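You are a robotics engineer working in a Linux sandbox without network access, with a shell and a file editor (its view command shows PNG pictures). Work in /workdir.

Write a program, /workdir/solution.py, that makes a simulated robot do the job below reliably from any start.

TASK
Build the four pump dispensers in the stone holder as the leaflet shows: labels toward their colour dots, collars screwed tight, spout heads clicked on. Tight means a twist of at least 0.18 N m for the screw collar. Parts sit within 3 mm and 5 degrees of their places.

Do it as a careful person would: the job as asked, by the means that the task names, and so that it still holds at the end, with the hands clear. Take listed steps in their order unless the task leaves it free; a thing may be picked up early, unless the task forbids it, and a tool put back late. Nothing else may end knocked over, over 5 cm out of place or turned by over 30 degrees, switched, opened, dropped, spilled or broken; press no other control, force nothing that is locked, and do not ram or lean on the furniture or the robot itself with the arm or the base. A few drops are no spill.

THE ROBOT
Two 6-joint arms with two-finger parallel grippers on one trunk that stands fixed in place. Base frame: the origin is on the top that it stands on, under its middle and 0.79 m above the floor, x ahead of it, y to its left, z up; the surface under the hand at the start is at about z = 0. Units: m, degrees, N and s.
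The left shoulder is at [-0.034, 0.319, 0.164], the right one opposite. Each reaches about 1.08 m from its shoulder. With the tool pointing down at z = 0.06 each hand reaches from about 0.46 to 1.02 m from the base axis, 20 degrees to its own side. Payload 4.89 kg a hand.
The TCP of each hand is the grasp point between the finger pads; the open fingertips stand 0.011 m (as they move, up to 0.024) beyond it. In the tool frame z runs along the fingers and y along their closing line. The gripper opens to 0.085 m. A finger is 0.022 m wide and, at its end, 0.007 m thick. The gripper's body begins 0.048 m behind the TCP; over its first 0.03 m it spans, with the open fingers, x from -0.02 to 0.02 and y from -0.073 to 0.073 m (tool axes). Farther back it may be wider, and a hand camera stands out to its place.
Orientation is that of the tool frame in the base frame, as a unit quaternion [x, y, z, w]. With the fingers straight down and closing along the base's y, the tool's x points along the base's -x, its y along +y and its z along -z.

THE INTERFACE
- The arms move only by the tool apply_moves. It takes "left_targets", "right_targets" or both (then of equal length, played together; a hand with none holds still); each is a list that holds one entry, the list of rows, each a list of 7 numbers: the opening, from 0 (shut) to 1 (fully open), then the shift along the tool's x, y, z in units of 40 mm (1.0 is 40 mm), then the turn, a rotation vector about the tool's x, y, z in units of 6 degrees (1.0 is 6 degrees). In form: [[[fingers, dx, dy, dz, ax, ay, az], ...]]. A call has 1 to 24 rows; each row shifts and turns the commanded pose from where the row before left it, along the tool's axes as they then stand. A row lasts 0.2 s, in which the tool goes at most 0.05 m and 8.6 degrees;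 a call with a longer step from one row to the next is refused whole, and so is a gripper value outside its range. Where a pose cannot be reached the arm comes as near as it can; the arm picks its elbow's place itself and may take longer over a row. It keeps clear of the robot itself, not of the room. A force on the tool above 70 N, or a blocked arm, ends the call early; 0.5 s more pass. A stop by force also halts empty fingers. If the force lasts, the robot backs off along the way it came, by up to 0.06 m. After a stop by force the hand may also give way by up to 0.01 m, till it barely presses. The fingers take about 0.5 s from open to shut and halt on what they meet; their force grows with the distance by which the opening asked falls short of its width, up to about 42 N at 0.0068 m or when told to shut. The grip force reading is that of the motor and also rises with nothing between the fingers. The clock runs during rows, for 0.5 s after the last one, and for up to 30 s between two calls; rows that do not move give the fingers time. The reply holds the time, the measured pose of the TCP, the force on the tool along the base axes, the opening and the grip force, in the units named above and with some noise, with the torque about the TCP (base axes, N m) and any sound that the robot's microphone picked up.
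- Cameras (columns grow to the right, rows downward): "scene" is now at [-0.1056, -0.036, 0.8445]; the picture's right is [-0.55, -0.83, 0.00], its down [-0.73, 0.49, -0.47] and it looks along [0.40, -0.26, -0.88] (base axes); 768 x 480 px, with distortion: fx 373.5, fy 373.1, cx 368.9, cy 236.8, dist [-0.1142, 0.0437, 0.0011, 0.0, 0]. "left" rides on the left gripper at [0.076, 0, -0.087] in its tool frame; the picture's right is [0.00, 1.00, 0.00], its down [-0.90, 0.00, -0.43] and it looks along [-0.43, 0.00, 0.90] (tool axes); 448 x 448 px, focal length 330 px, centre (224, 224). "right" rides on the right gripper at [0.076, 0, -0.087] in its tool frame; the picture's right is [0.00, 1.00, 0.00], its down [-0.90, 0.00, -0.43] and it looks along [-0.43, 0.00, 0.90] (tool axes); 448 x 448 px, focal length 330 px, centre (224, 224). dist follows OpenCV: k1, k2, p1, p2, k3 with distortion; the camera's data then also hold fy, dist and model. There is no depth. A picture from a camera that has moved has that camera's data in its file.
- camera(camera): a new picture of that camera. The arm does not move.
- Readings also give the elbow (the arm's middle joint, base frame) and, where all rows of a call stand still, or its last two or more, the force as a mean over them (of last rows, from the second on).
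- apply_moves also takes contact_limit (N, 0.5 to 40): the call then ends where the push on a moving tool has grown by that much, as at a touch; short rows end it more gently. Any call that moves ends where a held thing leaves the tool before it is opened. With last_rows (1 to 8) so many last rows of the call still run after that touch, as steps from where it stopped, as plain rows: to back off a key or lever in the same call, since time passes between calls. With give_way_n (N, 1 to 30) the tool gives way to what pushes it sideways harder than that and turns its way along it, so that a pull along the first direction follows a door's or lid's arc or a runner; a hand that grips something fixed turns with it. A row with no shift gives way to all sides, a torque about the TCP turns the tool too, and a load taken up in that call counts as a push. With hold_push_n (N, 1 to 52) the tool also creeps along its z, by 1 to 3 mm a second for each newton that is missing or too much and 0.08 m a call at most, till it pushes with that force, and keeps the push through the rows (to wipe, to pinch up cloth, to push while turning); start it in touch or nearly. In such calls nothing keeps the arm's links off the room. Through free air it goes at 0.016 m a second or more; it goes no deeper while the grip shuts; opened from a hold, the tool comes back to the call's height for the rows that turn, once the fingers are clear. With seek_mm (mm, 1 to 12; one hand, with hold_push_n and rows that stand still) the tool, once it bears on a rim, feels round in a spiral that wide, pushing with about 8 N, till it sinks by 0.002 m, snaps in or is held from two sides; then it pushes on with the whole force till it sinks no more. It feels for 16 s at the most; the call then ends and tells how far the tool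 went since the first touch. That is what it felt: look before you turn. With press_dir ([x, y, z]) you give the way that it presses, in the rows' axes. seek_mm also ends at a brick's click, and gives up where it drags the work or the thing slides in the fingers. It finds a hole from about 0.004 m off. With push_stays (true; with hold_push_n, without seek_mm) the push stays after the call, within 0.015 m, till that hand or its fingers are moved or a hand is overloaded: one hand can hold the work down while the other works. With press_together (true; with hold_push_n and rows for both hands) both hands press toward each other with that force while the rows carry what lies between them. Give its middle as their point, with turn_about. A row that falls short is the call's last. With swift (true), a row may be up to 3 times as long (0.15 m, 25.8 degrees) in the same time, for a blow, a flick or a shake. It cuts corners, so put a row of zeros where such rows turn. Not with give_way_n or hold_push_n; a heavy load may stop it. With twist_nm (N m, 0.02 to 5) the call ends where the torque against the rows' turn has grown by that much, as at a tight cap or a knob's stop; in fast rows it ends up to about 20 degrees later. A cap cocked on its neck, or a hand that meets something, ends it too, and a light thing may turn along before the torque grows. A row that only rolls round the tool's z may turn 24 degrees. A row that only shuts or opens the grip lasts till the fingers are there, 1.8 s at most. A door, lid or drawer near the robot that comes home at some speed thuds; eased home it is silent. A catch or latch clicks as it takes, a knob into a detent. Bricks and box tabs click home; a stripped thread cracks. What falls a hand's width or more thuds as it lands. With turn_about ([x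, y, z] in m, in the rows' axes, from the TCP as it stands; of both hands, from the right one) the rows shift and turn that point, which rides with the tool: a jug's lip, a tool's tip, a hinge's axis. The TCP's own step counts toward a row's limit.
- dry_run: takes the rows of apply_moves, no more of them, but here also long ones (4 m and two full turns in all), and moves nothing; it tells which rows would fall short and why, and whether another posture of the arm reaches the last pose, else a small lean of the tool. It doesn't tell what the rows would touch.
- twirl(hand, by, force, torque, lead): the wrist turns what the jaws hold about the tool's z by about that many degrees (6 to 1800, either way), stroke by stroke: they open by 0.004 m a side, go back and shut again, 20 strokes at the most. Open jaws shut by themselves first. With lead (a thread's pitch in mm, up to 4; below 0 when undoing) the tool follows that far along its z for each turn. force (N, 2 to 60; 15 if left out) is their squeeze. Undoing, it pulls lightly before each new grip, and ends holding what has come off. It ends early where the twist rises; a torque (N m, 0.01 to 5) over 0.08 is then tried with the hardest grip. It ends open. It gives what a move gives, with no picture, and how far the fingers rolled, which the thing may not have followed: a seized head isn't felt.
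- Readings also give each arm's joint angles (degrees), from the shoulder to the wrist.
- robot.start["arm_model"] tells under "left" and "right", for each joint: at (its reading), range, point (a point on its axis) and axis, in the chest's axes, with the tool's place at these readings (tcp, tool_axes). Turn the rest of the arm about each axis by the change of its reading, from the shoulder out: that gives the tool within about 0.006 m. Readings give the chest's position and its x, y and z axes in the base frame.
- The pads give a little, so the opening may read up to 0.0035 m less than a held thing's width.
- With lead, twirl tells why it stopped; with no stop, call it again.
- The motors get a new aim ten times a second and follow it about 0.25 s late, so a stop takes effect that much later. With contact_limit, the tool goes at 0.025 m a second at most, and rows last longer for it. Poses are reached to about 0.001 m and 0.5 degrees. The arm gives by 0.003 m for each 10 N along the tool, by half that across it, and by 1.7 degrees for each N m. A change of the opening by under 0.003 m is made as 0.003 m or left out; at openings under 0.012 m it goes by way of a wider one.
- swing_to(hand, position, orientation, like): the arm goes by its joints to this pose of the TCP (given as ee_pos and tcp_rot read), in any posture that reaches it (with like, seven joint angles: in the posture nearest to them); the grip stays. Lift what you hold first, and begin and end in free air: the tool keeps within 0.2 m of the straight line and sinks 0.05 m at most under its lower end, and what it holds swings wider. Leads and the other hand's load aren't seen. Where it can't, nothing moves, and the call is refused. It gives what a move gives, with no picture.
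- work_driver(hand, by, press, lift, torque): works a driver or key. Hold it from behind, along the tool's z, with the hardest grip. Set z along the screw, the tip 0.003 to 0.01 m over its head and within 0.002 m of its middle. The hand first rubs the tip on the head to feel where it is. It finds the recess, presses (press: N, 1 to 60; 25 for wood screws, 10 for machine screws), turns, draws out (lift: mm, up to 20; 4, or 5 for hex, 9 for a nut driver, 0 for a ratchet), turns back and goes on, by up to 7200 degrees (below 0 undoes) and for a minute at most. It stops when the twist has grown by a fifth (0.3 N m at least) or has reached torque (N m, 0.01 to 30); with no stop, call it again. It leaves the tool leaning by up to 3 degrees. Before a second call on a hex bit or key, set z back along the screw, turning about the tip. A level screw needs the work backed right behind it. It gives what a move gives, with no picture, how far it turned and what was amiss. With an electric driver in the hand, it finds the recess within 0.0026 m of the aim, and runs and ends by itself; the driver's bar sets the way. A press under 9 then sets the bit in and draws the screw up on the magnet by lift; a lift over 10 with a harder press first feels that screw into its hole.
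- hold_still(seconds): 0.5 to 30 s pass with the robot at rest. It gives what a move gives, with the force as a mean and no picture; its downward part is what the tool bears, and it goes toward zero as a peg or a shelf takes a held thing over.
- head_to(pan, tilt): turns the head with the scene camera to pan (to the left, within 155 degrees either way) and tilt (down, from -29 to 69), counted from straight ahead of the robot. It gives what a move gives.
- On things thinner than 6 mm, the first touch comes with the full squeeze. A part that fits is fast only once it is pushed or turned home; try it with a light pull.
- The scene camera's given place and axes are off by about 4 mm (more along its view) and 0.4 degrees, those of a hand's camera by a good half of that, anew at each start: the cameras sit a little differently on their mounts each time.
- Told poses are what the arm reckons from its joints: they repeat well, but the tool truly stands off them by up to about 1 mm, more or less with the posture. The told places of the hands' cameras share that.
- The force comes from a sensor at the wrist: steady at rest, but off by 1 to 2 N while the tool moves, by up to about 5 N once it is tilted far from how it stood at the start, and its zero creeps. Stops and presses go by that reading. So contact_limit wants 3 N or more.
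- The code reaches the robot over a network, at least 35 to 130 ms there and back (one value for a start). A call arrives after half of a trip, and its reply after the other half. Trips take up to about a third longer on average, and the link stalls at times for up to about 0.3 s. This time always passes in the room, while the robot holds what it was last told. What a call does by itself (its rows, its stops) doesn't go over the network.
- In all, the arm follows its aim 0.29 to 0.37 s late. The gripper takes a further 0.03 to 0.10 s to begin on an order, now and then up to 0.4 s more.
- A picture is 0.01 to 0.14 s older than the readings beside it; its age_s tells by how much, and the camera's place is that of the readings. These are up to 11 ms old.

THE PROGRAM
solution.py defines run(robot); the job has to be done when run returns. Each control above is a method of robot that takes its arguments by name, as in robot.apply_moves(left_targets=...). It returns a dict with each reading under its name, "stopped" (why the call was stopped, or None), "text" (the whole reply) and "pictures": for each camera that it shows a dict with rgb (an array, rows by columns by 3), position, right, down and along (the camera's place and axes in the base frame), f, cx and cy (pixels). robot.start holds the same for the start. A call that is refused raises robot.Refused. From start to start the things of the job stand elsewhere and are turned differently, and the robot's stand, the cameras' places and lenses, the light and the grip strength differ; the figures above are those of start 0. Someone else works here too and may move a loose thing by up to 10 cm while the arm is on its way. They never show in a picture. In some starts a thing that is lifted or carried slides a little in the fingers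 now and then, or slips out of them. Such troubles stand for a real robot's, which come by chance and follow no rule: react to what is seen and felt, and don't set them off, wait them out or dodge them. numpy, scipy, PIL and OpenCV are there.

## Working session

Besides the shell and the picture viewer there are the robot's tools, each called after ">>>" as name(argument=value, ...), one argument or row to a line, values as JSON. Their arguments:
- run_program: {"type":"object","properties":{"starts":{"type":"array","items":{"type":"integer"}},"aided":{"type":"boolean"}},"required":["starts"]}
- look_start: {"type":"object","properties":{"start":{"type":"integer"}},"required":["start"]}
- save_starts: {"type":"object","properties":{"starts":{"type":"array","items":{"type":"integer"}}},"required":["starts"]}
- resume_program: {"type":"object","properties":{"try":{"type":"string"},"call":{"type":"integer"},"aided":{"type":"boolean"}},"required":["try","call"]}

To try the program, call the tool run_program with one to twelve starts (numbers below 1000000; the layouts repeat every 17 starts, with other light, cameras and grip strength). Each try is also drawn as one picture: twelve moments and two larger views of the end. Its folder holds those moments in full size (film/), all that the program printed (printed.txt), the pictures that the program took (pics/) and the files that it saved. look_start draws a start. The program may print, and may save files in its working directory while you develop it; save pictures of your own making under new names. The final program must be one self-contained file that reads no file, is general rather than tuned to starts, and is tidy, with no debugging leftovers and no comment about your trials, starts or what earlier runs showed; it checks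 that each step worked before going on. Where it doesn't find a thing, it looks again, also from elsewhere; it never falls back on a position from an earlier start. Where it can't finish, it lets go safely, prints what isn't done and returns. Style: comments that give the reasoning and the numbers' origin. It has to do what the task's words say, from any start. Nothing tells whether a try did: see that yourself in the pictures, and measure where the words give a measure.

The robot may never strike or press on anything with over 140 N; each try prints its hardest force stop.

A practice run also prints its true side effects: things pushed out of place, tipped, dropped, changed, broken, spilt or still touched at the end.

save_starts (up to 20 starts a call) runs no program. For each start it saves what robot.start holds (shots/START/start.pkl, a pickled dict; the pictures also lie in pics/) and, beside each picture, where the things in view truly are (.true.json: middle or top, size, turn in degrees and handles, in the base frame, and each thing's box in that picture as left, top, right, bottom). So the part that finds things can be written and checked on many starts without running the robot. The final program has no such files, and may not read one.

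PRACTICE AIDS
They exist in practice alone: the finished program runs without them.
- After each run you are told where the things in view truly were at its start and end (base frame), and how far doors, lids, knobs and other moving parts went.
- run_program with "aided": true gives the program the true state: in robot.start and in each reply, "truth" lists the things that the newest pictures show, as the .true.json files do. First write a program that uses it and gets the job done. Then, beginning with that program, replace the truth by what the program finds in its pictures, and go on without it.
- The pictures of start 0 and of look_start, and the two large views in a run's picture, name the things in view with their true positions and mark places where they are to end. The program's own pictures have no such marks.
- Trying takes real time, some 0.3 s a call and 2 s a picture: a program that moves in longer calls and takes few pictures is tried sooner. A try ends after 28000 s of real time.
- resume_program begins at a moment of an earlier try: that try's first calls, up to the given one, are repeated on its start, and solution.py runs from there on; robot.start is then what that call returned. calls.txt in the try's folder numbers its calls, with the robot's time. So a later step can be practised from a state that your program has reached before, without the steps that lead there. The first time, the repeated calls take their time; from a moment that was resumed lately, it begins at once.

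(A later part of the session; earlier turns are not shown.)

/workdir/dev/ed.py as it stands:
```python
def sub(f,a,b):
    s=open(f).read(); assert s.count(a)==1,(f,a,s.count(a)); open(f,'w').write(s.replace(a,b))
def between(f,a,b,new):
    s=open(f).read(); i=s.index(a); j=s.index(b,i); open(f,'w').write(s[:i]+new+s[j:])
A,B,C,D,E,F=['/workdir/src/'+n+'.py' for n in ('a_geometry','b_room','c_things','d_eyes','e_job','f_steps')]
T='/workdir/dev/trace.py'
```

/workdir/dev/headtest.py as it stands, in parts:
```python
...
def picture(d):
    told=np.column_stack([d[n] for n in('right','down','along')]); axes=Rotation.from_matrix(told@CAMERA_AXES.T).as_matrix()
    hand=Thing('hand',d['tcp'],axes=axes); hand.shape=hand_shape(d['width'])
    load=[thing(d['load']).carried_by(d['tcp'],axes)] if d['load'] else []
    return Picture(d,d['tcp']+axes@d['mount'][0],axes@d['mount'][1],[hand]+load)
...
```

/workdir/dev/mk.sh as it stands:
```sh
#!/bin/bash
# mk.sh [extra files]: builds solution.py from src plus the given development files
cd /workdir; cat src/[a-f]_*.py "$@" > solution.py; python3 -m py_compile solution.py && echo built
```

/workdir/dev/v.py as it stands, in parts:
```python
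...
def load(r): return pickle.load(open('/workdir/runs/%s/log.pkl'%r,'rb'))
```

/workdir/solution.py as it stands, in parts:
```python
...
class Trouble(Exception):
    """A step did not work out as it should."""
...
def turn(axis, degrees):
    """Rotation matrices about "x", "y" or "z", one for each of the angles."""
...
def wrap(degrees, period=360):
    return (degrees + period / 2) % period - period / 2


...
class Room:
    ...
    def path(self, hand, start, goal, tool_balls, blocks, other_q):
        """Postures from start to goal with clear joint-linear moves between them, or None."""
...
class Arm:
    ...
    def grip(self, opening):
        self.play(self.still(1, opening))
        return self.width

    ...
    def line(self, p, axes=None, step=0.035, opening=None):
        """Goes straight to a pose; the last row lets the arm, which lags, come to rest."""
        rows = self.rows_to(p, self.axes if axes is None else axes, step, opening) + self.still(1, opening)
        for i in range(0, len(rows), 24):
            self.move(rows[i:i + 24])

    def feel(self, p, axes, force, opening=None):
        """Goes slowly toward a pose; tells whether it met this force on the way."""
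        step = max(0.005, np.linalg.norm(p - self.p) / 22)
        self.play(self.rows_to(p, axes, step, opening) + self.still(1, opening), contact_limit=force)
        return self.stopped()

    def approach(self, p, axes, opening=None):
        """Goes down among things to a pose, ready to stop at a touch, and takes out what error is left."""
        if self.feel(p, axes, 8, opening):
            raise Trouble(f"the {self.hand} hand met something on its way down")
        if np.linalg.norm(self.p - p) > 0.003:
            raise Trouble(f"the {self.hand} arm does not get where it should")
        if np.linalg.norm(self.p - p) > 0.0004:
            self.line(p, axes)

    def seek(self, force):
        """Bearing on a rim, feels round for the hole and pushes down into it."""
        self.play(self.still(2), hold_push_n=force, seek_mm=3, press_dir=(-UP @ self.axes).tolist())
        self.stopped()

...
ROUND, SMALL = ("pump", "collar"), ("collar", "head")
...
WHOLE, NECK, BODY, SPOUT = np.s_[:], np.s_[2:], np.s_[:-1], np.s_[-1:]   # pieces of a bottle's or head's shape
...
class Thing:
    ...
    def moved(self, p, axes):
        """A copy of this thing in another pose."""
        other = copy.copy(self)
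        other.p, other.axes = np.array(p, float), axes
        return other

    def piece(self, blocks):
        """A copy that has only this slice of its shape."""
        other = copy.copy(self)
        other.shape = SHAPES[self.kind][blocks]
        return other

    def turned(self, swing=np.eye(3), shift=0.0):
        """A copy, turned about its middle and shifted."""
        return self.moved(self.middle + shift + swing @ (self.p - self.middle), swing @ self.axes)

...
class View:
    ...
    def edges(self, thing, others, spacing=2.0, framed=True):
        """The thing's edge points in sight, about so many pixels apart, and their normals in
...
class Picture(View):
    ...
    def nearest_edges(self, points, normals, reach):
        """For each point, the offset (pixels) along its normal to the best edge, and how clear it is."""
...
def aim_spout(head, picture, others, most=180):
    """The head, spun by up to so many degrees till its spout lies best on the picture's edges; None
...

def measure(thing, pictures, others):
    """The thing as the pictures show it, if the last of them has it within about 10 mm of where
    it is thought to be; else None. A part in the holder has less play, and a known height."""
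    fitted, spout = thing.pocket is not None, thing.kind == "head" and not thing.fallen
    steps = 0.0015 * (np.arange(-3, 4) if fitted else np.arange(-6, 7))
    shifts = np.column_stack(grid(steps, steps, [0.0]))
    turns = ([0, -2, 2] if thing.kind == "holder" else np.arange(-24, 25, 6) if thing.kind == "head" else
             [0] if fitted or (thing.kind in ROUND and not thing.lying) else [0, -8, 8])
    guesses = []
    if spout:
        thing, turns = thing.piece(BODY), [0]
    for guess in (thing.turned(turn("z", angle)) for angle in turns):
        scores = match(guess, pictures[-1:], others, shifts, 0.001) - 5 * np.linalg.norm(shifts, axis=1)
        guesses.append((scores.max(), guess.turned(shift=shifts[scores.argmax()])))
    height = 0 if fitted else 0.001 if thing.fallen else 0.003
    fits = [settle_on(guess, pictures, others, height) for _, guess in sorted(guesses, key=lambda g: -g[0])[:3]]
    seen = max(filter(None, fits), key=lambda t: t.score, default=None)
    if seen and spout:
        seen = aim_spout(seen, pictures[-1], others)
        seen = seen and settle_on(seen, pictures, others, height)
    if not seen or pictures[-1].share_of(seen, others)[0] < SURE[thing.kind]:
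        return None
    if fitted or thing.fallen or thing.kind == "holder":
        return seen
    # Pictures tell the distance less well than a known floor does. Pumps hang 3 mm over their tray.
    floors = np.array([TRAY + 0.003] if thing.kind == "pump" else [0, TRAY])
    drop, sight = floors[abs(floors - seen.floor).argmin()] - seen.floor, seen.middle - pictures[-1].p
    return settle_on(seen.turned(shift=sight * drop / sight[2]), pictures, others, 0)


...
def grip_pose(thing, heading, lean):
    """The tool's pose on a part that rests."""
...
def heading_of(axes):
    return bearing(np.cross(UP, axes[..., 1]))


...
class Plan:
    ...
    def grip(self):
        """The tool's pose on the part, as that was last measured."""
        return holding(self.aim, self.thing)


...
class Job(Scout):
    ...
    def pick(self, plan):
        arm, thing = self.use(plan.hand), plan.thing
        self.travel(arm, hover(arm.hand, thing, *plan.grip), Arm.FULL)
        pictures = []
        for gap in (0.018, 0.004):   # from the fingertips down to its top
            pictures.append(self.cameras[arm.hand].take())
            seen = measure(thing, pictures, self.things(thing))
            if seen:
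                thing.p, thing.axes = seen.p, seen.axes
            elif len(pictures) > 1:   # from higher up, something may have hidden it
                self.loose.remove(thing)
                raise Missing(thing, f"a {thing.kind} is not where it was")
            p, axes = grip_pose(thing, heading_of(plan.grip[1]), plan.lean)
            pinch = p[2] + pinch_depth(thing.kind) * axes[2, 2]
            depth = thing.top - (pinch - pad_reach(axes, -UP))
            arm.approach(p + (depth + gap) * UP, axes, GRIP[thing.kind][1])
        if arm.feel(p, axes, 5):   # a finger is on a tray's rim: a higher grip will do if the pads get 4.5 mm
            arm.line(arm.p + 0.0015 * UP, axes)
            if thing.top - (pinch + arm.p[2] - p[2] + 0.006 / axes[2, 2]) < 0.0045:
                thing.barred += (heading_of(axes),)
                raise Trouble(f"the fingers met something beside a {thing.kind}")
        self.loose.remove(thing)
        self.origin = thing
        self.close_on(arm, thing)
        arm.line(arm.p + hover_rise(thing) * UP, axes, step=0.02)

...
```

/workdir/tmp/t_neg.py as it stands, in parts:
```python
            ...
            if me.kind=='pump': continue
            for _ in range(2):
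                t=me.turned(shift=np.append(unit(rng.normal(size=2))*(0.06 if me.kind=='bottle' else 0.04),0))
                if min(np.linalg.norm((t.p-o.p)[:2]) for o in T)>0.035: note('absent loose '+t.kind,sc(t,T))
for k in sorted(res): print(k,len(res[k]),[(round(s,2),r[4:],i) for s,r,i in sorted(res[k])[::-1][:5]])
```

```bash
cd /workdir; sed -n 280,520p src/f_steps.py; cat dev/headtest.py
```

```text
            raise Trouble("a bottle is not to be seen where it was")
        collar.p[:2] = pump.p[:2]
        p, axes = grip_pose(collar, plan.heading, 0.0)
        arm.approach(p, axes)
        # The fingers follow the thread down: three turns, and one to spare so that the twist ends it.
        lowest, resists = p[2] - (collar.p[2] - home.p[2]) - PITCH / 1000, False
        for _ in range(3):   # a twirl gives up after about a minute
            if not resists and arm.p[2] > lowest + 0.0003:
                arm.twirl(by=360 * 1000 * (arm.p[2] - lowest) / PITCH, force=15, torque=TWIST, lead=PITCH)
                resists = "rose to the torque" in arm.reply["text"]
        collar.p[2] = self.gauge(arm, collar, axes)
        self.tight[pocket] = resists and collar.p[2] < home.p[2] + 0.0025
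        if resists and not self.tight[pocket]:   # cocked on its thread: off with it, for a new start
            arm.grip(GRIP["collar"][1])
            arm.approach(*grip_pose(collar, plan.heading, 0.0))
            arm.twirl(by=-360 * 1000 * max(home.p[2] + UNSCREWED - collar.p[2], 0.001) / PITCH, force=30, lead=-PITCH)
            arm.grip(GRIP["collar"][1])
            collar.p[2] = home.p[2] + UNSCREWED
        arm.line(np.append(arm.p[:2], p[2] + hover_rise(collar)))
        if not self.tight[pocket]:
            raise Trouble("a collar is not screwed home yet")

    def gauge(self, arm, collar, axes):
        """The height of a collar's foot, from a touch on its top to both sides of the pump's boss."""
        opening = 0.021
        p = collar.p + (HEIGHT["collar"] + fingertip(opening)) * UP
        arm.line(p + 0.008 * UP, axes)
        arm.grip(opening)
        if not arm.feel(p - (UNSCREWED + 0.006) * UP, axes, 4):
            raise Trouble("a collar is not to be felt on its bottle")
        height = collar.p[2] + arm.p[2] - p[2]
        arm.line(arm.p + 0.005 * UP, axes)
        return height

    def straighten(self, head):
        """Turns a head that is clicked on till its spout points to the front."""
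        plan = self.choose([(head, [self.home("head", head.pocket)])])
        if plan is None:
            raise Trouble("no hand gets at a head to turn it")
        arm = self.use(plan.hand)
        self.travel(arm, hover(arm.hand, head, *plan.grip), GRIP["head"][1])
        self.remeasure(head, self.cameras[arm.hand].take())
        if head not in self.skewed():
            return
        p, axes = plan.grip
        off = wrap(head.yaw - self.holder.yaw)
        arm.approach(p, axes)
        arm.grip(0)
        # The bottle turns along through its 3 degrees of play; going that far beyond and back centres it again.
        for swing in turn("z", [-off - 3 * np.sign(off), -off]):
            arm.line(head.p + swing @ (p - head.p), swing @ axes)
        arm.grip(GRIP["head"][1])
        head.axes = self.holder.axes
        arm.line(arm.p + hover_rise(head) * UP)
        self.sight(head)

    # ----- the order of things -----
    def direct_plan(self, parts):
        """A plan that takes one of these parts, all of a kind, straight home; or None."""
        parts = [part for part in parts if not needs_turning(part)]
        if not parts:
            return None
        kind, pockets = parts[0].kind, self.open_pockets(parts[0].kind)
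        choices = [(parts, k) for k in pockets]
        if kind == "bottle":   # each to the dot of its colour
            unlike = np.linalg.norm(self.dots[pockets, None] - [part.colour for part in parts], axis=-1)
            choices = [([parts[i]], pockets[k]) for k, i in zip(*linear_sum_assignment(unlike))]
        plans = (self.choose([(part, self.goals(kind, k)) for part in parts]) for parts, k in choices)
        return next(filter(None, plans), None)

    def on_spots(self, thing):
        """For each free spot, the part as it may be put down there, turned in several ways."""
        for spot in self.free_spots()[:12]:
            there = thing.turned(shift=spot - np.append(thing.middle[:2], thing.floor))
            there.barred = ()
            yield [there.turned(turn("z", yaw)) for yaw in range(0, 360, 15)]

    def turning_plan(self, thing):
        """A plan that takes a fallen part to a free spot with room to stand it up; five headings
        to choose from are plenty."""
        options = [(5 if poses[0].upright else min(self.turning_room(hand, poses[0]), 5), hand, poses)
                   for poses in self.on_spots(thing.levelled()) for hand in self.arms]
        options.sort(key=lambda option: -option[0])
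        plans = (self.choose([(thing, poses)], [hand]) for room, hand, poses in options if room)
        return next(filter(None, plans), None)

    def spot_plan(self, thing):
        """A plan that takes a part to a free spot: to be stood up there, or to be taken on from
        there by either hand. An upright pump can't stand anywhere."""
        if (thing.kind == "pump" and thing.upright) or not self.reachable(thing):
            return None
        if needs_turning(thing):
            return self.turning_plan(thing)
        goals = self.goals(thing.kind, (self.open_pockets(thing.kind) or [1])[0])
        onward = lambda pose: self.choose([(pose, goals)])
        for poses in self.on_spots(thing):
            self.loose.remove(thing)
            poses = poses * bool(onward(poses[0])) if thing.upright else list(filter(onward, poses[::3]))
            self.loose.append(thing)
            plan = poses and self.choose([(thing, poses)])
            if plan:
                return plan
        return None

    def cut_off(self, goal):
        """The parts for later steps that no hand could fetch once this goal stands: the hand needs
        about 0.18 m around a part, and the right arm's shoulder housing 0.23 m around its base."""
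        within = lambda p, reach: np.linalg.norm((goal.p - p)[:2]) < reach
        later = STEPS[STEPS.index(goal.kind) + 1:]
        parts = [t for t in self.loose if t.kind in later and (within(t.p, 0.18) or within(SHOULDER, 0.23))]
        self.built[goal.pocket][goal.kind] = goal
        parts = [part for part in parts if not self.reachable(part)]
        del self.built[goal.pocket][goal.kind]
        return parts

    def next_plan(self, kind):
        """Fallen parts come first, as they may lie in the way or roll on."""
        parts = [t for t in self.loose if t.kind == kind]
        for group in ([t for t in parts if t.fallen], [t for t in parts if not t.fallen]):
            plan = self.direct_plan(group)
            if plan:
                early = (self.spot_plan(part) or self.direct_plan([part]) for part in self.cut_off(plan.goal))
                return next(filter(None, early), plan)
            plan = next(filter(None, map(self.spot_plan, group)), None)
            if plan:
                return plan
        return None

    def fit_one(self, kind):
        """Brings one part home, or at least nearer to it."""
        if not any(t.kind == kind for t in self.loose):
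            if self.lacking(kind) and self.find(kind):
                return
            raise Trouble(f"a {kind} is not to be found")
        for bottle in [t for t in self.loose if not t.fallen and not t.faced]:
            self.face(bottle)
        plan = self.next_plan(kind)
        if plan is None:   # a bottle or a pump that stands would only be pulled over
            low = [t for t in self.loose if t.kind == kind and (t.lying or kind in SMALL)]
            if any(self.drag(part) for part in low if not self.reachable(part)):
                return
            raise Trouble(f"no hand gets at a {kind}")
        self.pick(plan)
        arm = self.arms[plan.hand]
        if plan.goal.pocket is None:
            return self.set_down(arm, plan.goal, needs_turning(plan.thing))
        for rank in range(4):
            try:
                return self.place(arm, plan.goal, rank)
            except Trouble as trouble:
                if arm.load is None or rank == 3:
                    raise
                print(f"Once more: {trouble}.")
                self.withdraw(arm)

    def withdraw(self, arm):
        """Straight up, out of whatever the hand is among."""
        rises = np.arange(0, 0.2, 0.01)
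        leeway = self.leeway(arm, inverse(arm.hand, arm.p + np.outer(rises, UP), arm.axes))
        arm.line(arm.p + rises[np.minimum(leeway, 0).argmax()] * UP, step=0.02)

    def recover(self, trouble):
        """Gets the hand clear and empty, and looks for what has gone missing. That may go wrong in its turn."""
        lost = None
        for _ in range(3):
            print(f"Trouble: {trouble}.")
            arm, lost = self.arms[self.hand], getattr(trouble, "thing", lost)
            try:
                if arm.opening == 0 and not arm.load:
                    arm.grip(min(arm.width + 0.010, Arm.FULL))
                self.withdraw(arm)
                if arm.load:
                    self.set_down(arm, self.origin)
                    self.check_holder()
                if lost and self.lacking(lost.kind):
                    self.find(lost.kind, lost.middle)
                return
            except (Trouble, self.robot.Refused) as further:
                trouble = further
        raise Trouble(f"the hand does not get clear: {trouble}")

    def keep_at(self, step, todo):
        """Runs the step on what is still to do, till nothing is or the tries are used up."""
        failures = 0   # in a row
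        for _ in range(TRIES):
            if not todo() or failures == 5:
                break
            try:
                step()
                failures = 0
            except (Trouble, self.robot.Refused) as trouble:
                failures += 1
                self.recover(trouble)

    def untight(self):
        return [k for k, parts in enumerate(self.built) if "collar" in parts and not self.tight[k]]

    def skewed(self):
        """The heads that point over 3 degrees off; 5 are allowed, and the pictures tell it to about 1."""
        heads = [parts["head"] for parts in self.built if "head" in parts]
        return [head for head in heads if abs(wrap(head.yaw - self.holder.yaw)) > 3]

    def build(self):
        self.park("left")
        self.unfold(self.arms["right"])
        self.survey()
        for kind in STEPS * 2:   # once more for a fallen part that others had hemmed in
            self.keep_at(lambda: self.fit_one(kind), lambda: self.open_pockets(kind))
            self.keep_at(lambda: self.tighten(self.untight()[0]), self.untight)
        self.keep_at(lambda: self.straighten(self.skewed()[0]), self.skewed)

    def finish(self):
        """Lets go of anything still held, parks the hands and says what is not done."""
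        for arm in self.arms.values():
            try:
                if arm.load:
                    arm.feel(np.append(arm.p[:2], 0), arm.axes, 4)
                    self.let_go(arm)
                self.withdraw(arm)
                self.park(arm.hand)
            except (Trouble, self.robot.Refused) as trouble:
                print(f"The {arm.hand} arm stays where it is: {trouble}.")
        undone = [f"no {kind} in place {k + 1}"
                  for k, parts in enumerate(self.built) for kind in STEPS if kind not in parts]
        undone += [f"the collar in place {k + 1} is not tight" for k in self.untight()]
        undone += [f"the head in place {head.pocket + 1} is askew" for head in self.skewed()]
        print(f"Not done: {'; '.join(undone)}." if undone else "All four dispensers are built.")


def run(robot):
    job = Job(robot)
    try:
        job.build()
    except (Trouble, robot.Refused) as trouble:
        print(f"Giving up: {trouble}.")
    job.finish()
import sys,pickle,numpy as np,time
sys.path.insert(0,'/workdir')
from solution import *
np.set_printoptions(precision=1,suppress=True,linewidth=200)
def thing(s):
    t=Thing(s['kind'],s['p'],axes=s['axes']); t.pocket=s['pocket']; t.fallen=s.get('fallen',False)
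    t.shape=SHAPES[s['kind']] if s['kind'] in('head','collar','bottle','holder') else s['shape']; return t
def picture(d):
    told=np.column_stack([d[n] for n in('right','down','along')]); axes=Rotation.from_matrix(told@CAMERA_AXES.T).as_matrix()
    hand=Thing('hand',d['tcp'],axes=axes); hand.shape=hand_shape(d['width'])
    load=[thing(d['load']).carried_by(d['tcp'],axes)] if d['load'] else []
    return Picture(d,d['tcp']+axes@d['mount'][0],axes@d['mount'][1],[hand]+load)
def spun(t,a): return t.moved(t.p,t.axes@turn('z',a))
if __name__=='__main__':
    D=[d for d in pickle.load(open('/workdir/tmp/heads.pkl','rb')) if d['case'] in sys.argv[1].split(',')]
    offs=[float(a) for a in sys.argv[2].split(',')]; rng=np.random.default_rng(1)
    for off in offs:
        res=[]; G=[]; import solution; solution.DEBUG[:]=[(0,0)]; t0=time.time()
        for k,d in enumerate(D):
            pic=picture(d); a=off*rng.choice([-1,1])
            if d['case']=='held':
                tool=pic.hand[0]; load=thing(d['load']); w=load.carried_by(tool.p,tool.axes)
                load=spun(load,wrap(d['true']['yaw']-w.yaw)*(abs(wrap(d['true']['yaw']-w.yaw))>8 and off>0)+a)
                r=in_hand(load,pic,d['tag']!='close_on'); r=r and r.carried_by(tool.p,tool.axes)
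            else:
                things=[thing(s) for s in d['things']]; t=things.pop(d['index'])
                r=measure(spun(t,a),[pic],things)
            G.append(solution.DEBUG[-1])
            if r is None: res.append((np.nan,np.nan,np.nan)); print('   none',d['run'],d['n'],d['tag']); continue
            e=wrap(r.yaw-d['true']['yaw']); dp=np.linalg.norm((r.at(0,-0.01,0.01)-d['true']['centre'])[:2])*1e3
            res.append((e,dp,r.score))
            if abs(e)>3.5: print('   off',d['run'],d['n'],d['tag'],'err %.1f dp %.1f sc %.2f'%res[-1])
        G=np.array(G); print('OFFSET gains',np.percentile(G[:,0],[0,1,5,50]),'rival',np.percentile(G[:,1],[50,95,100]),'lead',np.percentile(G[:,0]-G[:,1],[0,1,5,50]))
        res=np.array(res); ok=np.isfinite(res[:,0])
        print('OFFSET',off,'n',len(res),'none',(~ok).sum(),'yaw rms %.2f'%np.sqrt(np.mean(np.minimum(res[ok,0]**2,25))),'>3.5:',(abs(res[ok,0])>3.5).sum(),'dp',np.percentile(res[ok,1],[50,90,99]),'%.2fs'%((time.time()-t0)/len(D)),flush=True)
```

```bash
cd /workdir; diff src_v7/d_eyes.py src/d_eyes.py | sed -n 1,200p; ls runs | tail -20
```

```text
266c266,267
<     cells = (places - places.min(0, initial=1)) // [0.09, 0.09, 0.06] @ [10000, 100, 1]   # over a cell, a thing looks much the same
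---
>     # Over a cell of 0.09 m, a thing looks much the same.
>     cells = (places - places.min(0, initial=1)) // [0.09, 0.09, 0.06] @ [10000, 100, 1]
269c270,271
<         likely = np.any([has_tones(pose, picture, places) for picture in pictures], 0) & (places[:, 2] + pose.floor > -0.005)
---
>         likely = np.any([has_tones(pose, picture, places) for picture in pictures], 0)
>         likely &= places[:, 2] + pose.floor > -0.005
305,307c307
<     neck = copy.copy(thing)
<     neck.shape = thing.shape[2:]
<     telling = max(picture.share_of(neck, [thing])[0] for picture in pictures) if thing.kind == "bottle" else 1
---
>     telling = max(p.share_of(thing.piece(NECK), [thing])[0] for p in pictures) if thing.kind == "bottle" else 1
328a329,345
> def aim_spout(head, picture, others, most=180):
>     """The head, spun by up to so many degrees till its spout lies best on the picture's edges; None
>     if it shows nowhere. The round body has no say in this, and a hidden spout earns nothing."""
>     spins, gains = np.arange(-most, most, 3), []
>     for axes in head.axes @ turn("z", spins):
>         points, normals = picture.edges(head.piece(SPOUT).moved(head.p, axes), [head.piece(BODY)] + others + picture.hand)
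>         pixel = np.linalg.norm(head.middle - picture.p) / picture.f
>         offsets, clear = picture.nearest_edges(points, normals, 3) if len(points) else (np.zeros(0),) * 2
>         gains.append(2000 * pixel * (clear * (abs(offsets) < max(1.25, 0.0007 / pixel)) - 0.4).sum())
>     best = np.argmax(gains - 0.02 * abs(spins))
>     if DEBUG: DEBUG.append((gains[best], max([g for g, s in zip(gains, spins) if abs(wrap(s - spins[best])) > 12])))
>     return head.piece(WHOLE).moved(head.p, head.axes @ turn("z", spins[best])) if gains[best] > 3 else None
> 
> 
> DEBUG = []
> 
> 
332c349
<     fitted = thing.pocket is not None
---
>     fitted, spout = thing.pocket is not None, thing.kind == "head" and not thing.fallen
337a355,356
>     if spout:
>         thing, turns = thing.piece(BODY), [0]
343a363,365
>     if seen and spout:
>         seen = aim_spout(seen, pictures[-1], others)
>         seen = seen and settle_on(seen, pictures, others, height)
366,368c388,390
<     guesses = {}
< 
<     def try_out(tilt, spin):
---
>     spout, guesses = load.kind == "head" and not load.fallen, []
>     thing = thing.piece(BODY if spout else WHOLE)
>     for tilt in range(-24, 25, 3) if carried else [0]:
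370c392
<         guess = thing.moved(pads + swing @ (thing.p - pads), swing @ thing.axes @ turn("z", spin))
---
>         guess = thing.moved(pads + swing @ (thing.p - pads), swing @ thing.axes)
372,379c394
<         guesses[tilt, spin] = scores.max() - 0.004 * abs(tilt) - 0.001 * abs(spin), guess.turned(shift=shifts[scores.argmax()])
< 
<     ranked = lambda: sorted(guesses, key=lambda angles: -guesses[angles][0])
<     for spin in range(-48, 49, 4) if load.kind == "head" else [0]:   # its spout is a lever to spin it by
<         try_out(0, spin)
<     spin = ranked()[0][1]
<     for tilt in range(-24, 25, 3) if carried else []:
<         try_out(tilt, spin)
---
>         guesses.append((scores.max() - 0.004 * abs(tilt), guess.turned(shift=shifts[scores.argmax()])))
381,382c396,397
<     for angles in ranked()[:3]:
<         other = fitted(guesses[angles][1])
---
>     for _, guess in sorted(guesses, key=lambda g: -g[0])[:3]:
>         other = fitted(guess)
384a400,402
>     if seen and spout:   # a lever to spin it by, till it meets a finger
>         seen = aim_spout(seen, bare, [], 90)
>         seen = seen and fitted(seen)
399,400c417,418
<         colours = [np.vstack([picture.colours_at(side.at(x, DOT_Y, HOLDER_TOP) + patch, side, others) for picture in pictures])
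<                    for x in POCKET_X]
---
>         dots = [side.at(x, DOT_Y, HOLDER_TOP) + patch for x in POCKET_X]
>         colours = [np.vstack([picture.colours_at(dot, side, others) for picture in pictures]) for dot in dots]
412,417c430,433
<     """How clearly the picture shows white paper on a bottle's front: a label gives over 1.5, bare
<     plastic under 1.25 in light or shade. NaN if that side is not in sight."""
<     patch = lambda *heights: side.p + np.column_stack(grid(np.linspace(-0.012, 0.012, 7), [-0.022], heights)) @ side.axes.T
<     label, above, below = (picture.colours_at(points, side, others) for points in
<                            (patch(*np.linspace(0.036, 0.060, 9)), patch(0.070, 0.072), patch(0.021, 0.024)))
<     if unit(picture.p - side.at(0, -0.022, 0.05)) @ -side.axes[:, 1] < 0.25 or len(label) < 30 or len(above) < 6:
---
>     """How much brighter a bottle's front is inside a label's edges than 6 mm farther out, as a share
>     of its brightness; NaN if that side is not in sight. Light and shade change little over so short
>     a way: paper gives over 0.25, bare plastic under 0.15."""
>     if unit(picture.p - side.at(*LABEL_MIDDLE)) @ -side.axes[:, 1] < 0.25:
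419,421c435,443
<     paper = np.percentile(label, 70, axis=0) + 8   # between the lines of print
<     plastic = np.max([np.median(strip, 0) + 8 for strip in (above, below) if len(strip) >= 6], 0)
<     return min((paper / plastic).max(), 2) * paper.min() / picture.bench
---
>     steps, screens = [], [side] + near(side, others) + picture.hand
>     for outward in np.array([(1, 0, 0), (-1, 0, 0), (0, 0, 1), (0, 0, -1)]):
>         edge = LABEL_MIDDLE + outward * LABEL_HALF + np.outer(np.linspace(-0.012, 0.012, 13), abs(outward[::-1]))
>         pairs = [side.p + (edge + offset * outward) @ side.axes.T for offset in (-0.003, 0.003)]
>         shown = np.all([picture.shows(points, screens) for points in pairs], 0)
>         if shown.sum() >= 6:
>             paper, plastic = (picture.sample(picture.rgb, picture.project(points[shown])) for points in pairs)
>             steps.append(np.median((paper - plastic).max(-1) / (paper.mean(-1) + 8)))
>     return np.median(steps) if len(steps) > 2 else np.nan
428,430c450,455
<     body = np.vstack([picture.colours_at(side.p + shoulder @ side.axes.T, side, others) for side in sides for picture in pictures])
<     labels = np.ma.median(np.ma.masked_invalid([[label_on(side, picture, others) for side in sides] for picture in pictures]), 0).filled(0)
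<     if len(body) > 10 and labels.max() > 1.4 and labels.max() > 1.3 * np.sort(labels)[-2]:
---
>     body = np.vstack([picture.colours_at(side.p + shoulder @ side.axes.T, side, others)
>                       for side in sides for picture in pictures])
>     labels = [[label_on(side, picture, others) for side in sides] for picture in pictures]
>     labels = np.ma.median(np.ma.masked_invalid(labels), 0).filled(-1)
>     least = 0.1 if labels.min() > -1 else 0.23   # with all four sides seen, one of them has to be it
>     if len(body) > 10 and labels.max() > max(least, 1.5 * np.sort(labels)[-2]):
452c477,478
<             self.place, self.axes, self.score = pads.axes.T @ (CAMERA_PLACE - pads.p), pads.axes.T @ CAMERA_AXES, pads.score
---
>             self.place, self.axes = pads.axes.T @ (CAMERA_PLACE - pads.p), pads.axes.T @ CAMERA_AXES
>             self.score = pads.score
032_start1
032_start15
033_start15
033_start5
034_start16
034_start3
035_start100
035_start101
035_start102
035_start103
036_start104
036_start105
036_start106
036_start107
036_start108
036_start109
037_start104
037_start105
037_start106
037_start109
```

```bash
cd /workdir; cp -r src src_v8; cat > /tmp/e1.py <<'EOF'
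import sys; sys.path.insert(0,'/workdir/dev')
from ed import *
between(D,'def aim_spout(','def measure(','''def aim_spout(head, picture, others, most=180):
    """The head, spun by up to so many degrees till its spout lies best on the picture's edges; None
    if it shows nowhere. The round body has no say in this, and a hidden spout earns nothing."""
    spins, gains = np.arange(-most, most, 3), []
    screens, pixel = [head.piece(BODY)] + others + picture.hand, np.linalg.norm(head.middle - picture.p) / picture.f
    for axes in head.axes @ turn("z", spins):
        points, normals = picture.edges(head.piece(SPOUT).moved(head.p, axes), screens)
        offsets, clear = picture.nearest_edges(points, normals, 3) if len(points) else (np.zeros(0),) * 2
        # Millimetres of edge that show within 0.7 mm of their place, less the 40 % that chance may give.
        gains.append(2000 * pixel * (clear * (abs(offsets) < max(1.25, 0.0007 / pixel)) - 0.4).sum())
    best = np.argmax(gains - 0.02 * abs(spins))
    return head.piece(WHOLE).moved(head.p, head.axes @ turn("z", spins[best])) if gains[best] > 4 else None


''')
between(D,'''    turns = ([0, -2, 2] if thing.kind == "holder"''','''    for guess in (thing.turned(''','''    any_way = fitted or spout or (thing.kind in ROUND and not thing.lying)
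    turns, guesses = [0, -2, 2] if thing.kind == "holder" else [0] if any_way else [0, -8, 8], []
    thing = thing.piece(BODY) if spout else thing
''')
sub(D,'''    spout, guesses = load.kind == "head" and not load.fallen, []
    thing = thing.piece(BODY if spout else WHOLE)
''','''    thing, guesses = thing.piece(BODY if load.kind == "head" else WHOLE), []
''')
sub(D,'''    if seen and spout:   # a lever to spin it by, till it meets a finger
        seen = aim_spout(seen, bare, [], 90)
        seen = seen and fitted(seen)
''','''    if seen and load.kind == "head":   # its spout is a lever that may have spun it
        seen = fitted(aim_spout(seen, bare, [], 90) or seen.piece(WHOLE))
''')
sub(F,'''            p, axes = grip_pose(thing, heading_of(plan.grip[1]), plan.lean)
''','''            heading = heading_of(plan.grip[1])
            if abs(wrap(heading - plan.heading)) > 25:   # the plan's way down no longer holds
                raise Trouble(f"a {thing.kind} has been turned")
            p, axes = grip_pose(thing, heading, plan.lean)
''')
between(B,'''        if self.feel(p, axes, 8, opening):
            raise Trouble(f"the {self.hand} hand met''','''    def seek(''','''        for _ in range(2):
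            if self.feel(p, axes, 8, opening):
                raise Trouble(f"the {self.hand} hand met something on its way down")
            error = np.linalg.norm(self.p - p)
            if error < 0.003:
                if error > 0.0004:
                    self.line(p, axes)
                return
        raise Trouble(f"the {self.hand} arm does not get where it should")

''')
EOF
python3 /tmp/e1.py && dev/mk.sh && sed -i 's/import solution; solution.DEBUG\[:\]=\[(0,0)\]; //; s/G.append(solution.DEBUG\[-1\])/pass/; /G=np.array(G)/d' dev/headtest.py && export OMP_NUM_THREADS=1 OPENBLAS_NUM_THREADS=1 && (python3 dev/headtest.py held 0,30 > tmp/h1.txt & python3 dev/headtest.py fitted,loose 0,100 > tmp/h2.txt; wait); cat tmp/h1.txt tmp/h2.txt; awk 'length>120' solution.py; grep -n "does not get" -B3 -A3 runs/036_start109/printed.txt runs/037_start109/printed.txt | head -40
```

```text
built
   off 034_start16 181 peek err 7.0 dp 2.0 sc 0.61
OFFSET 0.0 n 259 none 0 yaw rms 0.56 >3.5: 1 dp [0.7 1.4 2.3] 0.50s
OFFSET 30.0 n 259 none 0 yaw rms 0.49 >3.5: 0 dp [0.7 1.4 2.2] 0.64s
   none 026_start10 116 pick
   none 026_start10 117 pick
OFFSET 0.0 n 286 none 2 yaw rms 0.51 >3.5: 0 dp [0.6 1.1 2. ] 1.02s
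   none 026_start10 116 pick
   none 026_start10 117 pick
   none 032_start1 87 pick
   off 032_start1 88 pick err 91.8 dp 14.4 sc 0.56
OFFSET 100.0 n 286 none 3 yaw rms 0.58 >3.5: 1 dp [0.5 1.1 1.8] 0.83s
runs/036_start109/printed.txt:1:Trouble: the left arm does not get where it should.
runs/036_start109/printed.txt:2:Trouble: the left arm does not get where it should.
runs/036_start109/printed.txt-3-Trouble: a head is not where it was.
runs/036_start109/printed.txt-4-All four dispensers are built.
```

```bash
cd /workdir; export OMP_NUM_THREADS=1; cat > /tmp/t.py <<'EOF'
import sys; sys.path.insert(0,'/workdir/dev'); sys.path.insert(0,'/workdir')
from headtest import *
D=[d for d in pickle.load(open('/workdir/tmp/heads.pkl','rb')) if (d['run'],d['n']) in (('026_start10',116),('026_start10',117),('032_start1',87),('032_start1',88),('032_start1',89))]
for d in D:
    if d['case']=='held': print(d['run'],d['n'],'held'); continue
    things=[thing(s) for s in d['things']]; t=things.pop(d['index']); pic=picture(d)
    print(d['run'],d['n'],d['case'],t.fallen,t.p*1e3,t.yaw,t.axes[2]*100,d['true'])
    t.fallen=False; r=measure(t,[pic],things); print('  as standing',r and (r.p*1e3,r.yaw,r.score))
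EOF
python3 /tmp/t.py; cat runs/026_start10/printed.txt | grep -n -i "trouble\|done\|built" | head -20
```

```text
026_start10 116 loose False [ 229.7 -180.    33.2] -154.0938530112299 [ 7.2  1.4 99.7] {'name': 'spout head', 'centre': [0.226, -0.17, 0.042], 'size': [0.02, 0.04, 0.02], 'yaw': -153.0, 'tilt': 0, 'foot_top_z': [0.032, 0.052]}
  as standing None
026_start10 117 loose False [ 229.3 -177.8   32.9] -152.60089125190234 [ 5.7 -8.9 99.4] {'name': 'spout head', 'centre': [0.226, -0.17, 0.042], 'size': [0.02, 0.04, 0.02], 'yaw': -153.0, 'tilt': 0, 'foot_top_z': [0.032, 0.052]}
  as standing None
032_start1 87 loose True [ 326.7 -127.4    0.5] -67.87813609731477 [-5.5 -1.3 99.8] {'name': 'spout head', 'centre': [0.318, -0.132, 0.01], 'size': [0.02, 0.04, 0.02], 'yaw': -68.0, 'tilt': 0, 'foot_top_z': [0.0, 0.02]}
  as standing (array([ 326.8, -127. ,    0.5]), np.float64(-67.53821149738027), np.float64(0.8968524058306013))
032_start1 88 loose True [ 326.4 -127.     0.4] -67.3583685527519 [-6.1 -3.4 99.8] {'name': 'spout head', 'centre': [0.318, -0.132, 0.01], 'size': [0.02, 0.04, 0.02], 'yaw': -68.0, 'tilt': 0, 'foot_top_z': [0.0, 0.02]}
  as standing (array([ 326.3, -127.3,    0.6]), np.float64(-67.45597069973613), np.float64(0.839609581443264))
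032_start1 89 held
40:Trouble: a head slipped out of the fingers.
61:Trouble: the fingers did not close on a head.
86:Trouble: a head did not stay where it was put.
110:Trouble: drill: not found.
122:Trouble: a collar slipped out of the fingers.
135:Trouble: drill: not found.
147:Trouble: a head slipped out of the fingers.
187:Trouble: a head did not stay where it was put.
209:Trouble: drill: not found.
221:Trouble: a bottle slipped out of the fingers.
233:Trouble: drill: not found.
247:Trouble: a head slipped out of the fingers.
290:Trouble: a collar slipped out of the fingers.
320:Not done: no bottle in place 1; no pump in place 1; no collar in place 1; no head in place 1; no bottle in place 2; no pump in place 2; no collar in place 2; no head in place 2; no bottle in place 3; no pump in place 3; no collar in place 3; no head in place 3; no bottle in place 4; no pump in place 4; no collar in place 4; no head in place 4.
```

```bash
cd /workdir; cat dev/x_drop.py; echo ------; cat dev/x_drill.py; echo -----; cat dev/x_fast.py; echo -----; cat dev/trace.py; cat dev/notable.sh dev/drops.sh
```

```text
_D = {'rows': None, 'rng': None, 'n': 0}
_DROP_P = {'bottle': 0.3, 'pump': 0.3, 'collar': 0.3, 'head': 0.3}
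def _arm_drop(j, plan):
    if _D['rng'] is None: _D['rng'] = np.random.default_rng(int(abs(j.robot.start['pictures']['scene']['position'][0]) * 1e6))
    _D['rows'] = int(_D['rng'].integers(3, 28)) if _D['rng'].random() < _DROP_P[plan.thing.kind] else None
_wrap(Job, 'pick', before=_arm_drop)
_move0 = Arm.move
def _move(arm, rows):
    if arm.load and _D['rows'] is not None:
        if _D['rows'] < len(rows):
            r = [list(x) for x in rows[:_D['rows'] + 1]]; r[-1][0] = (GRIP[arm.load.kind][0] + 0.012) / Arm.FULL + 0.12 * (arm.load.kind == 'pump'); _D['rows'] = None
            arm.play(r); print('DROP', _tag(), _desc(arm.load.carried_by(arm.p, arm.axes))); arm.grip(0); arm.stopped()
        _D['rows'] -= len(rows)
    _move0(arm, rows)
Arm.move = _move
def _show_truth(r, j, kind, place=None):
    print('    TRUE', [(np.rint(np.array(x['centre']) * 1e3).astype(int).tolist(), x['tilt']) for x in _S['truth'] if _NAMES.get(x['name']) == kind])
_wrap(Job, 'find', _show_truth)
------

_KINDS = ['head', 'collar', 'head', 'head', 'bottle', 'collar', 'head']
def _drill(j):
    j.park("left"); j.unfold(j.arms["right"]); j.survey()
    rng = np.random.default_rng(int(abs(j.robot.start['pictures']['scene']['position'][0]) * 1e6))
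    for kind in _KINDS:
        def drop():
            for b in [t for t in j.loose if not t.fallen and not t.faced]: j.face(b)
            parts = [t for t in j.loose if t.kind == kind and not t.fallen]
            plan = next(filter(None, (j.choose([(parts[i], j.goals(kind, int(rng.integers(4))))]) for i in rng.permutation(len(parts)))), None)
            if plan is None: raise Trouble('drill: no plan')
            j.pick(plan); arm = j.arms[plan.hand]; state['dropped'] = True
            goal = hover(arm.hand, plan.goal, *holding(arm.load, plan.goal))
            mid = arm.q + rng.uniform(0, 0.7) * (goal - arm.q)
            try: j.travel(arm, mid)
            except Trouble as t:
                if not arm.load: raise
            print('DROP', _tag(), _desc(arm.load.carried_by(arm.p, arm.axes)))
            arm.grip(GRIP[kind][0] + 0.02); arm.grip(0); arm.stopped()
        def step():
            if not state['dropped']: return drop()
            fallen = [t for t in j.loose if t.kind == kind and t.fallen]
            if not fallen:
                state['sweeps'] += 1
                if not j.find(kind): raise Trouble('drill: not found')
                return
            plan = j.spot_plan(fallen[0])
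            if plan is None: state['sweeps'] += 1; raise Trouble('drill: no spot plan')
            j.pick(plan); j.set_down(j.arms[plan.hand], plan.goal, True)
        state = {'dropped': False, 'sweeps': 0}
        lack0 = j.lacking(kind); old = [t for t in j.loose if t.fallen]
        open_ = lambda: not state['dropped'] or j.lacking(kind) > lack0 or any(t.kind == kind and t.fallen and t not in old for t in j.loose)
        j.keep_at(step, lambda: open_() and state['sweeps'] < 1)
        print('DRILL', kind, 'FAILED' if open_() else 'ok', _tag(), 'cpu %.0f real %.0f' % (_time.process_time() - _S['c0'], _time.time() - _S['t0']))
Job.build = _drill
def _show_truth(r, j, kind, place=None):
    print('    TRUE', [(np.rint(np.array(x['centre']) * 1e3).astype(int).tolist(), x['tilt']) for x in _S['truth'] if _NAMES.get(x['name']) == kind])
_wrap(Job, 'find', _show_truth)
-----

def _no_tighten(self, pocket):
    self.tight[pocket] = True
Job.tighten = _no_tighten
-----


# ===== development trace: not part of the final program =====
import pickle as _pickle, time as _time, inspect as _inspect
np.set_printoptions(precision=1, suppress=True, linewidth=220)
_LOG, _NAMES = [], {'stone holder': 'holder', 'square bottle': 'bottle', 'dip tube pump': 'pump', 'screw collar': 'collar', 'spout head': 'head'}
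_S = {'job': None, 'truth': [], 't0': _time.time(), 'c0': _time.process_time()}
class _Robot:
    def __init__(s, robot): s.r = robot; s.start = robot.start; s.Refused = robot.Refused; s.calls = 0; s.time = 0
    def __getattr__(s, name):
        def call(**k):
            s.calls += 1
            d = getattr(s.r, name)(**k)
            s.time = d.get('time', s.time)
            if name == 'camera': _S['truth'] = d.get('truth', [])
            else:
                extra = [l[:110] for l in d['text'].split('\n') if l and not l.startswith(('left_', 'right_', 'chest', 'head pan', 'time')) and 'joints allow' not in l and 'stops so far' not in l and 'changed by as much' not in l]
                if d.get('stopped') and 'changed by as much' not in str(d['stopped']): extra.append(str(d['stopped'])[:150])
                if extra: print('      #%d t%.0f %s %s' % (s.calls, s.time, name, extra))
            return d
        return call
def _tag(): return '#%d t%.0f' % (_S['job'].robot.calls, _S['job'].robot.time)
def _desc(t): return 'None' if t is None else '%s %s y%.0f%s' % (t.kind, t.p * 1e3, t.direction, '' if t.axes[2, 2] > 0.9995 else ' tilt%.0f' % np.degrees(np.arccos(np.clip(t.axes[2, 2], -1, 1))))
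def _err(t):
    if t is None: return ''
    c = t.at(0, -0.010 * (t.kind == 'head'), HEIGHT[t.kind] / 2)
    T = [x for x in _S['truth'] if _NAMES.get(x['name']) == t.kind and np.linalg.norm(np.array(x['centre']) - c) < 0.03]
    if not T: return ' (no truth)' if _S['truth'] else ''
    x = min(T, key=lambda x: np.linalg.norm(np.array(x['centre']) - c))
    return ' ERR %s%s%s' % ((c - x['centre']) * 1e3, '' if t.kind in ROUND else ' %.0f' % wrap(t.yaw - x['yaw']), ' truetilt %d' % x['tilt'] if x['tilt'] else '')
def _state(t): return t and dict(kind=t.kind, p=t.p.copy(), axes=t.axes.copy(), pocket=t.pocket, shape=t.shape, fallen=t.fallen)
def _wrap(owner, name, after=None, before=None):
    f = owner[name] if isinstance(owner, dict) else getattr(owner, name)
    def g(*a, **k):
        if before: before(*a, **k)
        t = _time.process_time(); r = f(*a, **k); _S['dt'] = _time.process_time() - t
        if after: after(r, *a, **k)
        return r
    if isinstance(owner, dict): owner[name] = g
    else: setattr(owner, name, g)
def _took(pic, cam):
    pic.n = len(_LOG); arm = cam.arm
    _LOG.append(dict(cam.data, truth=_S['truth'], hand=arm.hand, tcp=arm.p.copy(), axes=arm.axes.copy(), width=arm.width, q=arm.q.copy(), mount=(cam.place, cam.axes),
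                     load=_state(arm.load), things=[_state(t) for t in _S['job'].things()], call=_S['job'].robot.calls, tag=_inspect.stack()[2].function))
_wrap(Camera, 'take', _took)
_G = globals()
_wrap(_G, 'measure', lambda r, t, P, O: print('    measure pic%s %s%s' % ([p.n for p in P], _desc(t) + ' -> NONE' if r is None else '%s moved %s %.0f sc %.2f' % (t.kind, (r.p - t.p) * 1e3, wrap(r.direction - t.direction), P[-1].share_of(r, O)[0]), _err(r or t))))
_wrap(_G, 'in_hand', lambda r, t, P, c: print('    in_hand pic%d %s%s' % (P.n, 'NONE' if r is None else 'moved %s turn %s sc %.2f' % (P.hand[0].axes @ (r.p - t.p) * 1e3, Rotation.from_matrix(r.axes @ t.axes.T).as_rotvec(degrees=True), r.score), _err((r or t).carried_by(P.hand[0].p, P.hand[0].axes)))))
_wrap(_G, 'search', lambda r, poses, P, *a: print('  search %s pic%s %.0fs' % (poses[0].kind, [p.n for p in P], _S['dt']), ''.join('\n      %s sc %.2f' % (_desc(t), t.score) for t in r)))
_wrap(_G, 'read_bottle', lambda r, b, P, O: print('    read', _desc(b), b.faced, None if b.colour is None else (b.colour * 100).astype(int)))
_wrap(_G, 'read_dots', lambda r, h, P, O: print('    dots', _desc(h), _err(h), None if r is None else (r * 100).astype(int).tolist()))
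_wrap(Job, 'examine', lambda r, j, g: print('  EXAMINE', _tag(), _desc(g), '->', r and _desc(j.loose[-1]) + ' fallen %s sc %.2f' % (j.loose[-1].fallen, j.loose[-1].score) + _err(j.loose[-1])))
_wrap(Job, 'fell_home', lambda r, j, k, P: r and print('  FELL HOME', _tag(), k))
_wrap(Job, 'pick', before=lambda j, p: print('PICK', _tag(), p.hand, _desc(p.thing), 'heading %.0f lean %.0f cost %.0f ->' % (p.heading, p.lean, p.cost), p.goal.pocket, _desc(p.goal), 'cpu %.0f real %.0f' % (_time.process_time() - _S['c0'], _time.time() - _S['t0'])))
_wrap(Job, 'straighten', before=lambda j, h: print('STRAIGHTEN', _tag(), _desc(h)))
_wrap(Arm, 'seek', lambda r, a, f: print('    seek', _tag(), a.p * 1e3))
_wrap(Job, 'tighten', before=lambda j, k: print('TIGHTEN', _tag(), k))
_wrap(Job, 'screwing_plan', lambda p, j, c: print('    screw', p and (p.hand, p.heading, round(p.cost))))
_wrap(Job, 'gauge', lambda r, j, a, c, ax: print('    gauge rise %.1f' % ((r - j.home('collar', c.pocket).p[2]) * 1e3)))
_wrap(Job, 'free_spots', lambda r, j: print('    spots', [(s[:2] * 1e3).astype(int).tolist() for s in r]))
_wrap(Job, 'recover', before=lambda j, t: print('  TIDY', _tag(), j.arms[j.hand].p * 1e3))
_wrap(Job, 'quarter_turn', before=lambda j, a: print('  QUARTER', _tag()))
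_wrap(Arm, 'feel', lambda r, a, p, axes, force, o=None: print('    feel %s %s off %s f %s w %.1f' % (_tag(), r, (a.p - p) * 1e3, np.array(a.reply[a.hand + '_wrist_force']), a.width * 1e3)))
_run = run
def run(robot):
    init = Job.__init__
    def hook(j, r): _S['job'] = j; init(j, r); print('cameras', {h: (round(c.score, 2), (c.place - CAMERA_PLACE) * 1e3) for h, c in j.cameras.items()})
    Job.__init__ = hook
    try: _run(_Robot(robot))
    finally:
        _pickle.dump(_LOG, open('log.pkl', 'wb')); print('END', _tag(), 'cpu %.0f real %.0f' % (_time.process_time() - _S['c0'], _time.time() - _S['t0']))
#!/bin/bash
# notable.sh run : only lines that are out of the ordinary
grep -v "changed by as much\|^    feel.*False\|^    read\|heard: snap\|strokes: [0-9]'\]$\|rose to the torque\|^    screw\|gauge rise -\?0\." /workdir/runs/$1/printed.txt | cut -c1-${2:-160} \
| grep -v "measure.*moved \[ *-\?[0-2]\.[0-9]* *-\?[0-2]\.[0-9]* *-\?[0-3]\.[0-9]* *\].*sc \(0.[6789]\|1.0\).*\(ERR \[ *-\?[01]\.. *-\?[01]\.. *-\?[01]\.. *\]\( -\?[0-2]\)\?\( truetilt 1\)\?\|no truth)\|[0-9]\)$" \
| grep -v "in_hand.*moved \[ *-\?[01]\.[0-9]* *-\?[01]\.[0-9]* *-\?0\.[0-9]* *\] turn \[ *-\?[01]\.[0-9]* *-\?[01]\.[0-9]* *-\?[012]\.[0-9]* *\] sc 0.[6789].\( ERR \[ *-\?[01]\.. *-\?[01]\.. *-\?[01]\.. *\]\( -\?[0-2]\)\?\( truetilt 1\)\?\| (no truth)\)\?$" \
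| grep -v "^    feel.*True off \[ *-\?[01]\.. *-\?[01]\.. *\([5678]\|15\|16\)\.. *\]"
#!/bin/bash
# drops.sh run : the story of the troubles only
sed -n '/^PICK/,$p' /workdir/runs/$1/printed.txt | grep -v "spots\|^    feel\|^    read\|^    in_hand.*moved\|^    measure.*moved\|snap\|TIDY\|heard: thud'\]$\|slipped out\|^    screw\|gauge" | sed 's/ cpu [0-9]* real [0-9]*//; s/heading/h/; s/   */  /g' | cut -c1-${2:-150} | uniq -c | sed 's/^ *1 //'
```

```bash
cd /workdir; sed "s/_KINDS = .*/_KINDS = ['head', 'head', 'head', 'head', 'head']/" dev/x_drill.py > dev/x_drill_h.py; dev/mk.sh dev/trace.py dev/x_fast.py dev/x_drill_h.py
```

```text
built
```

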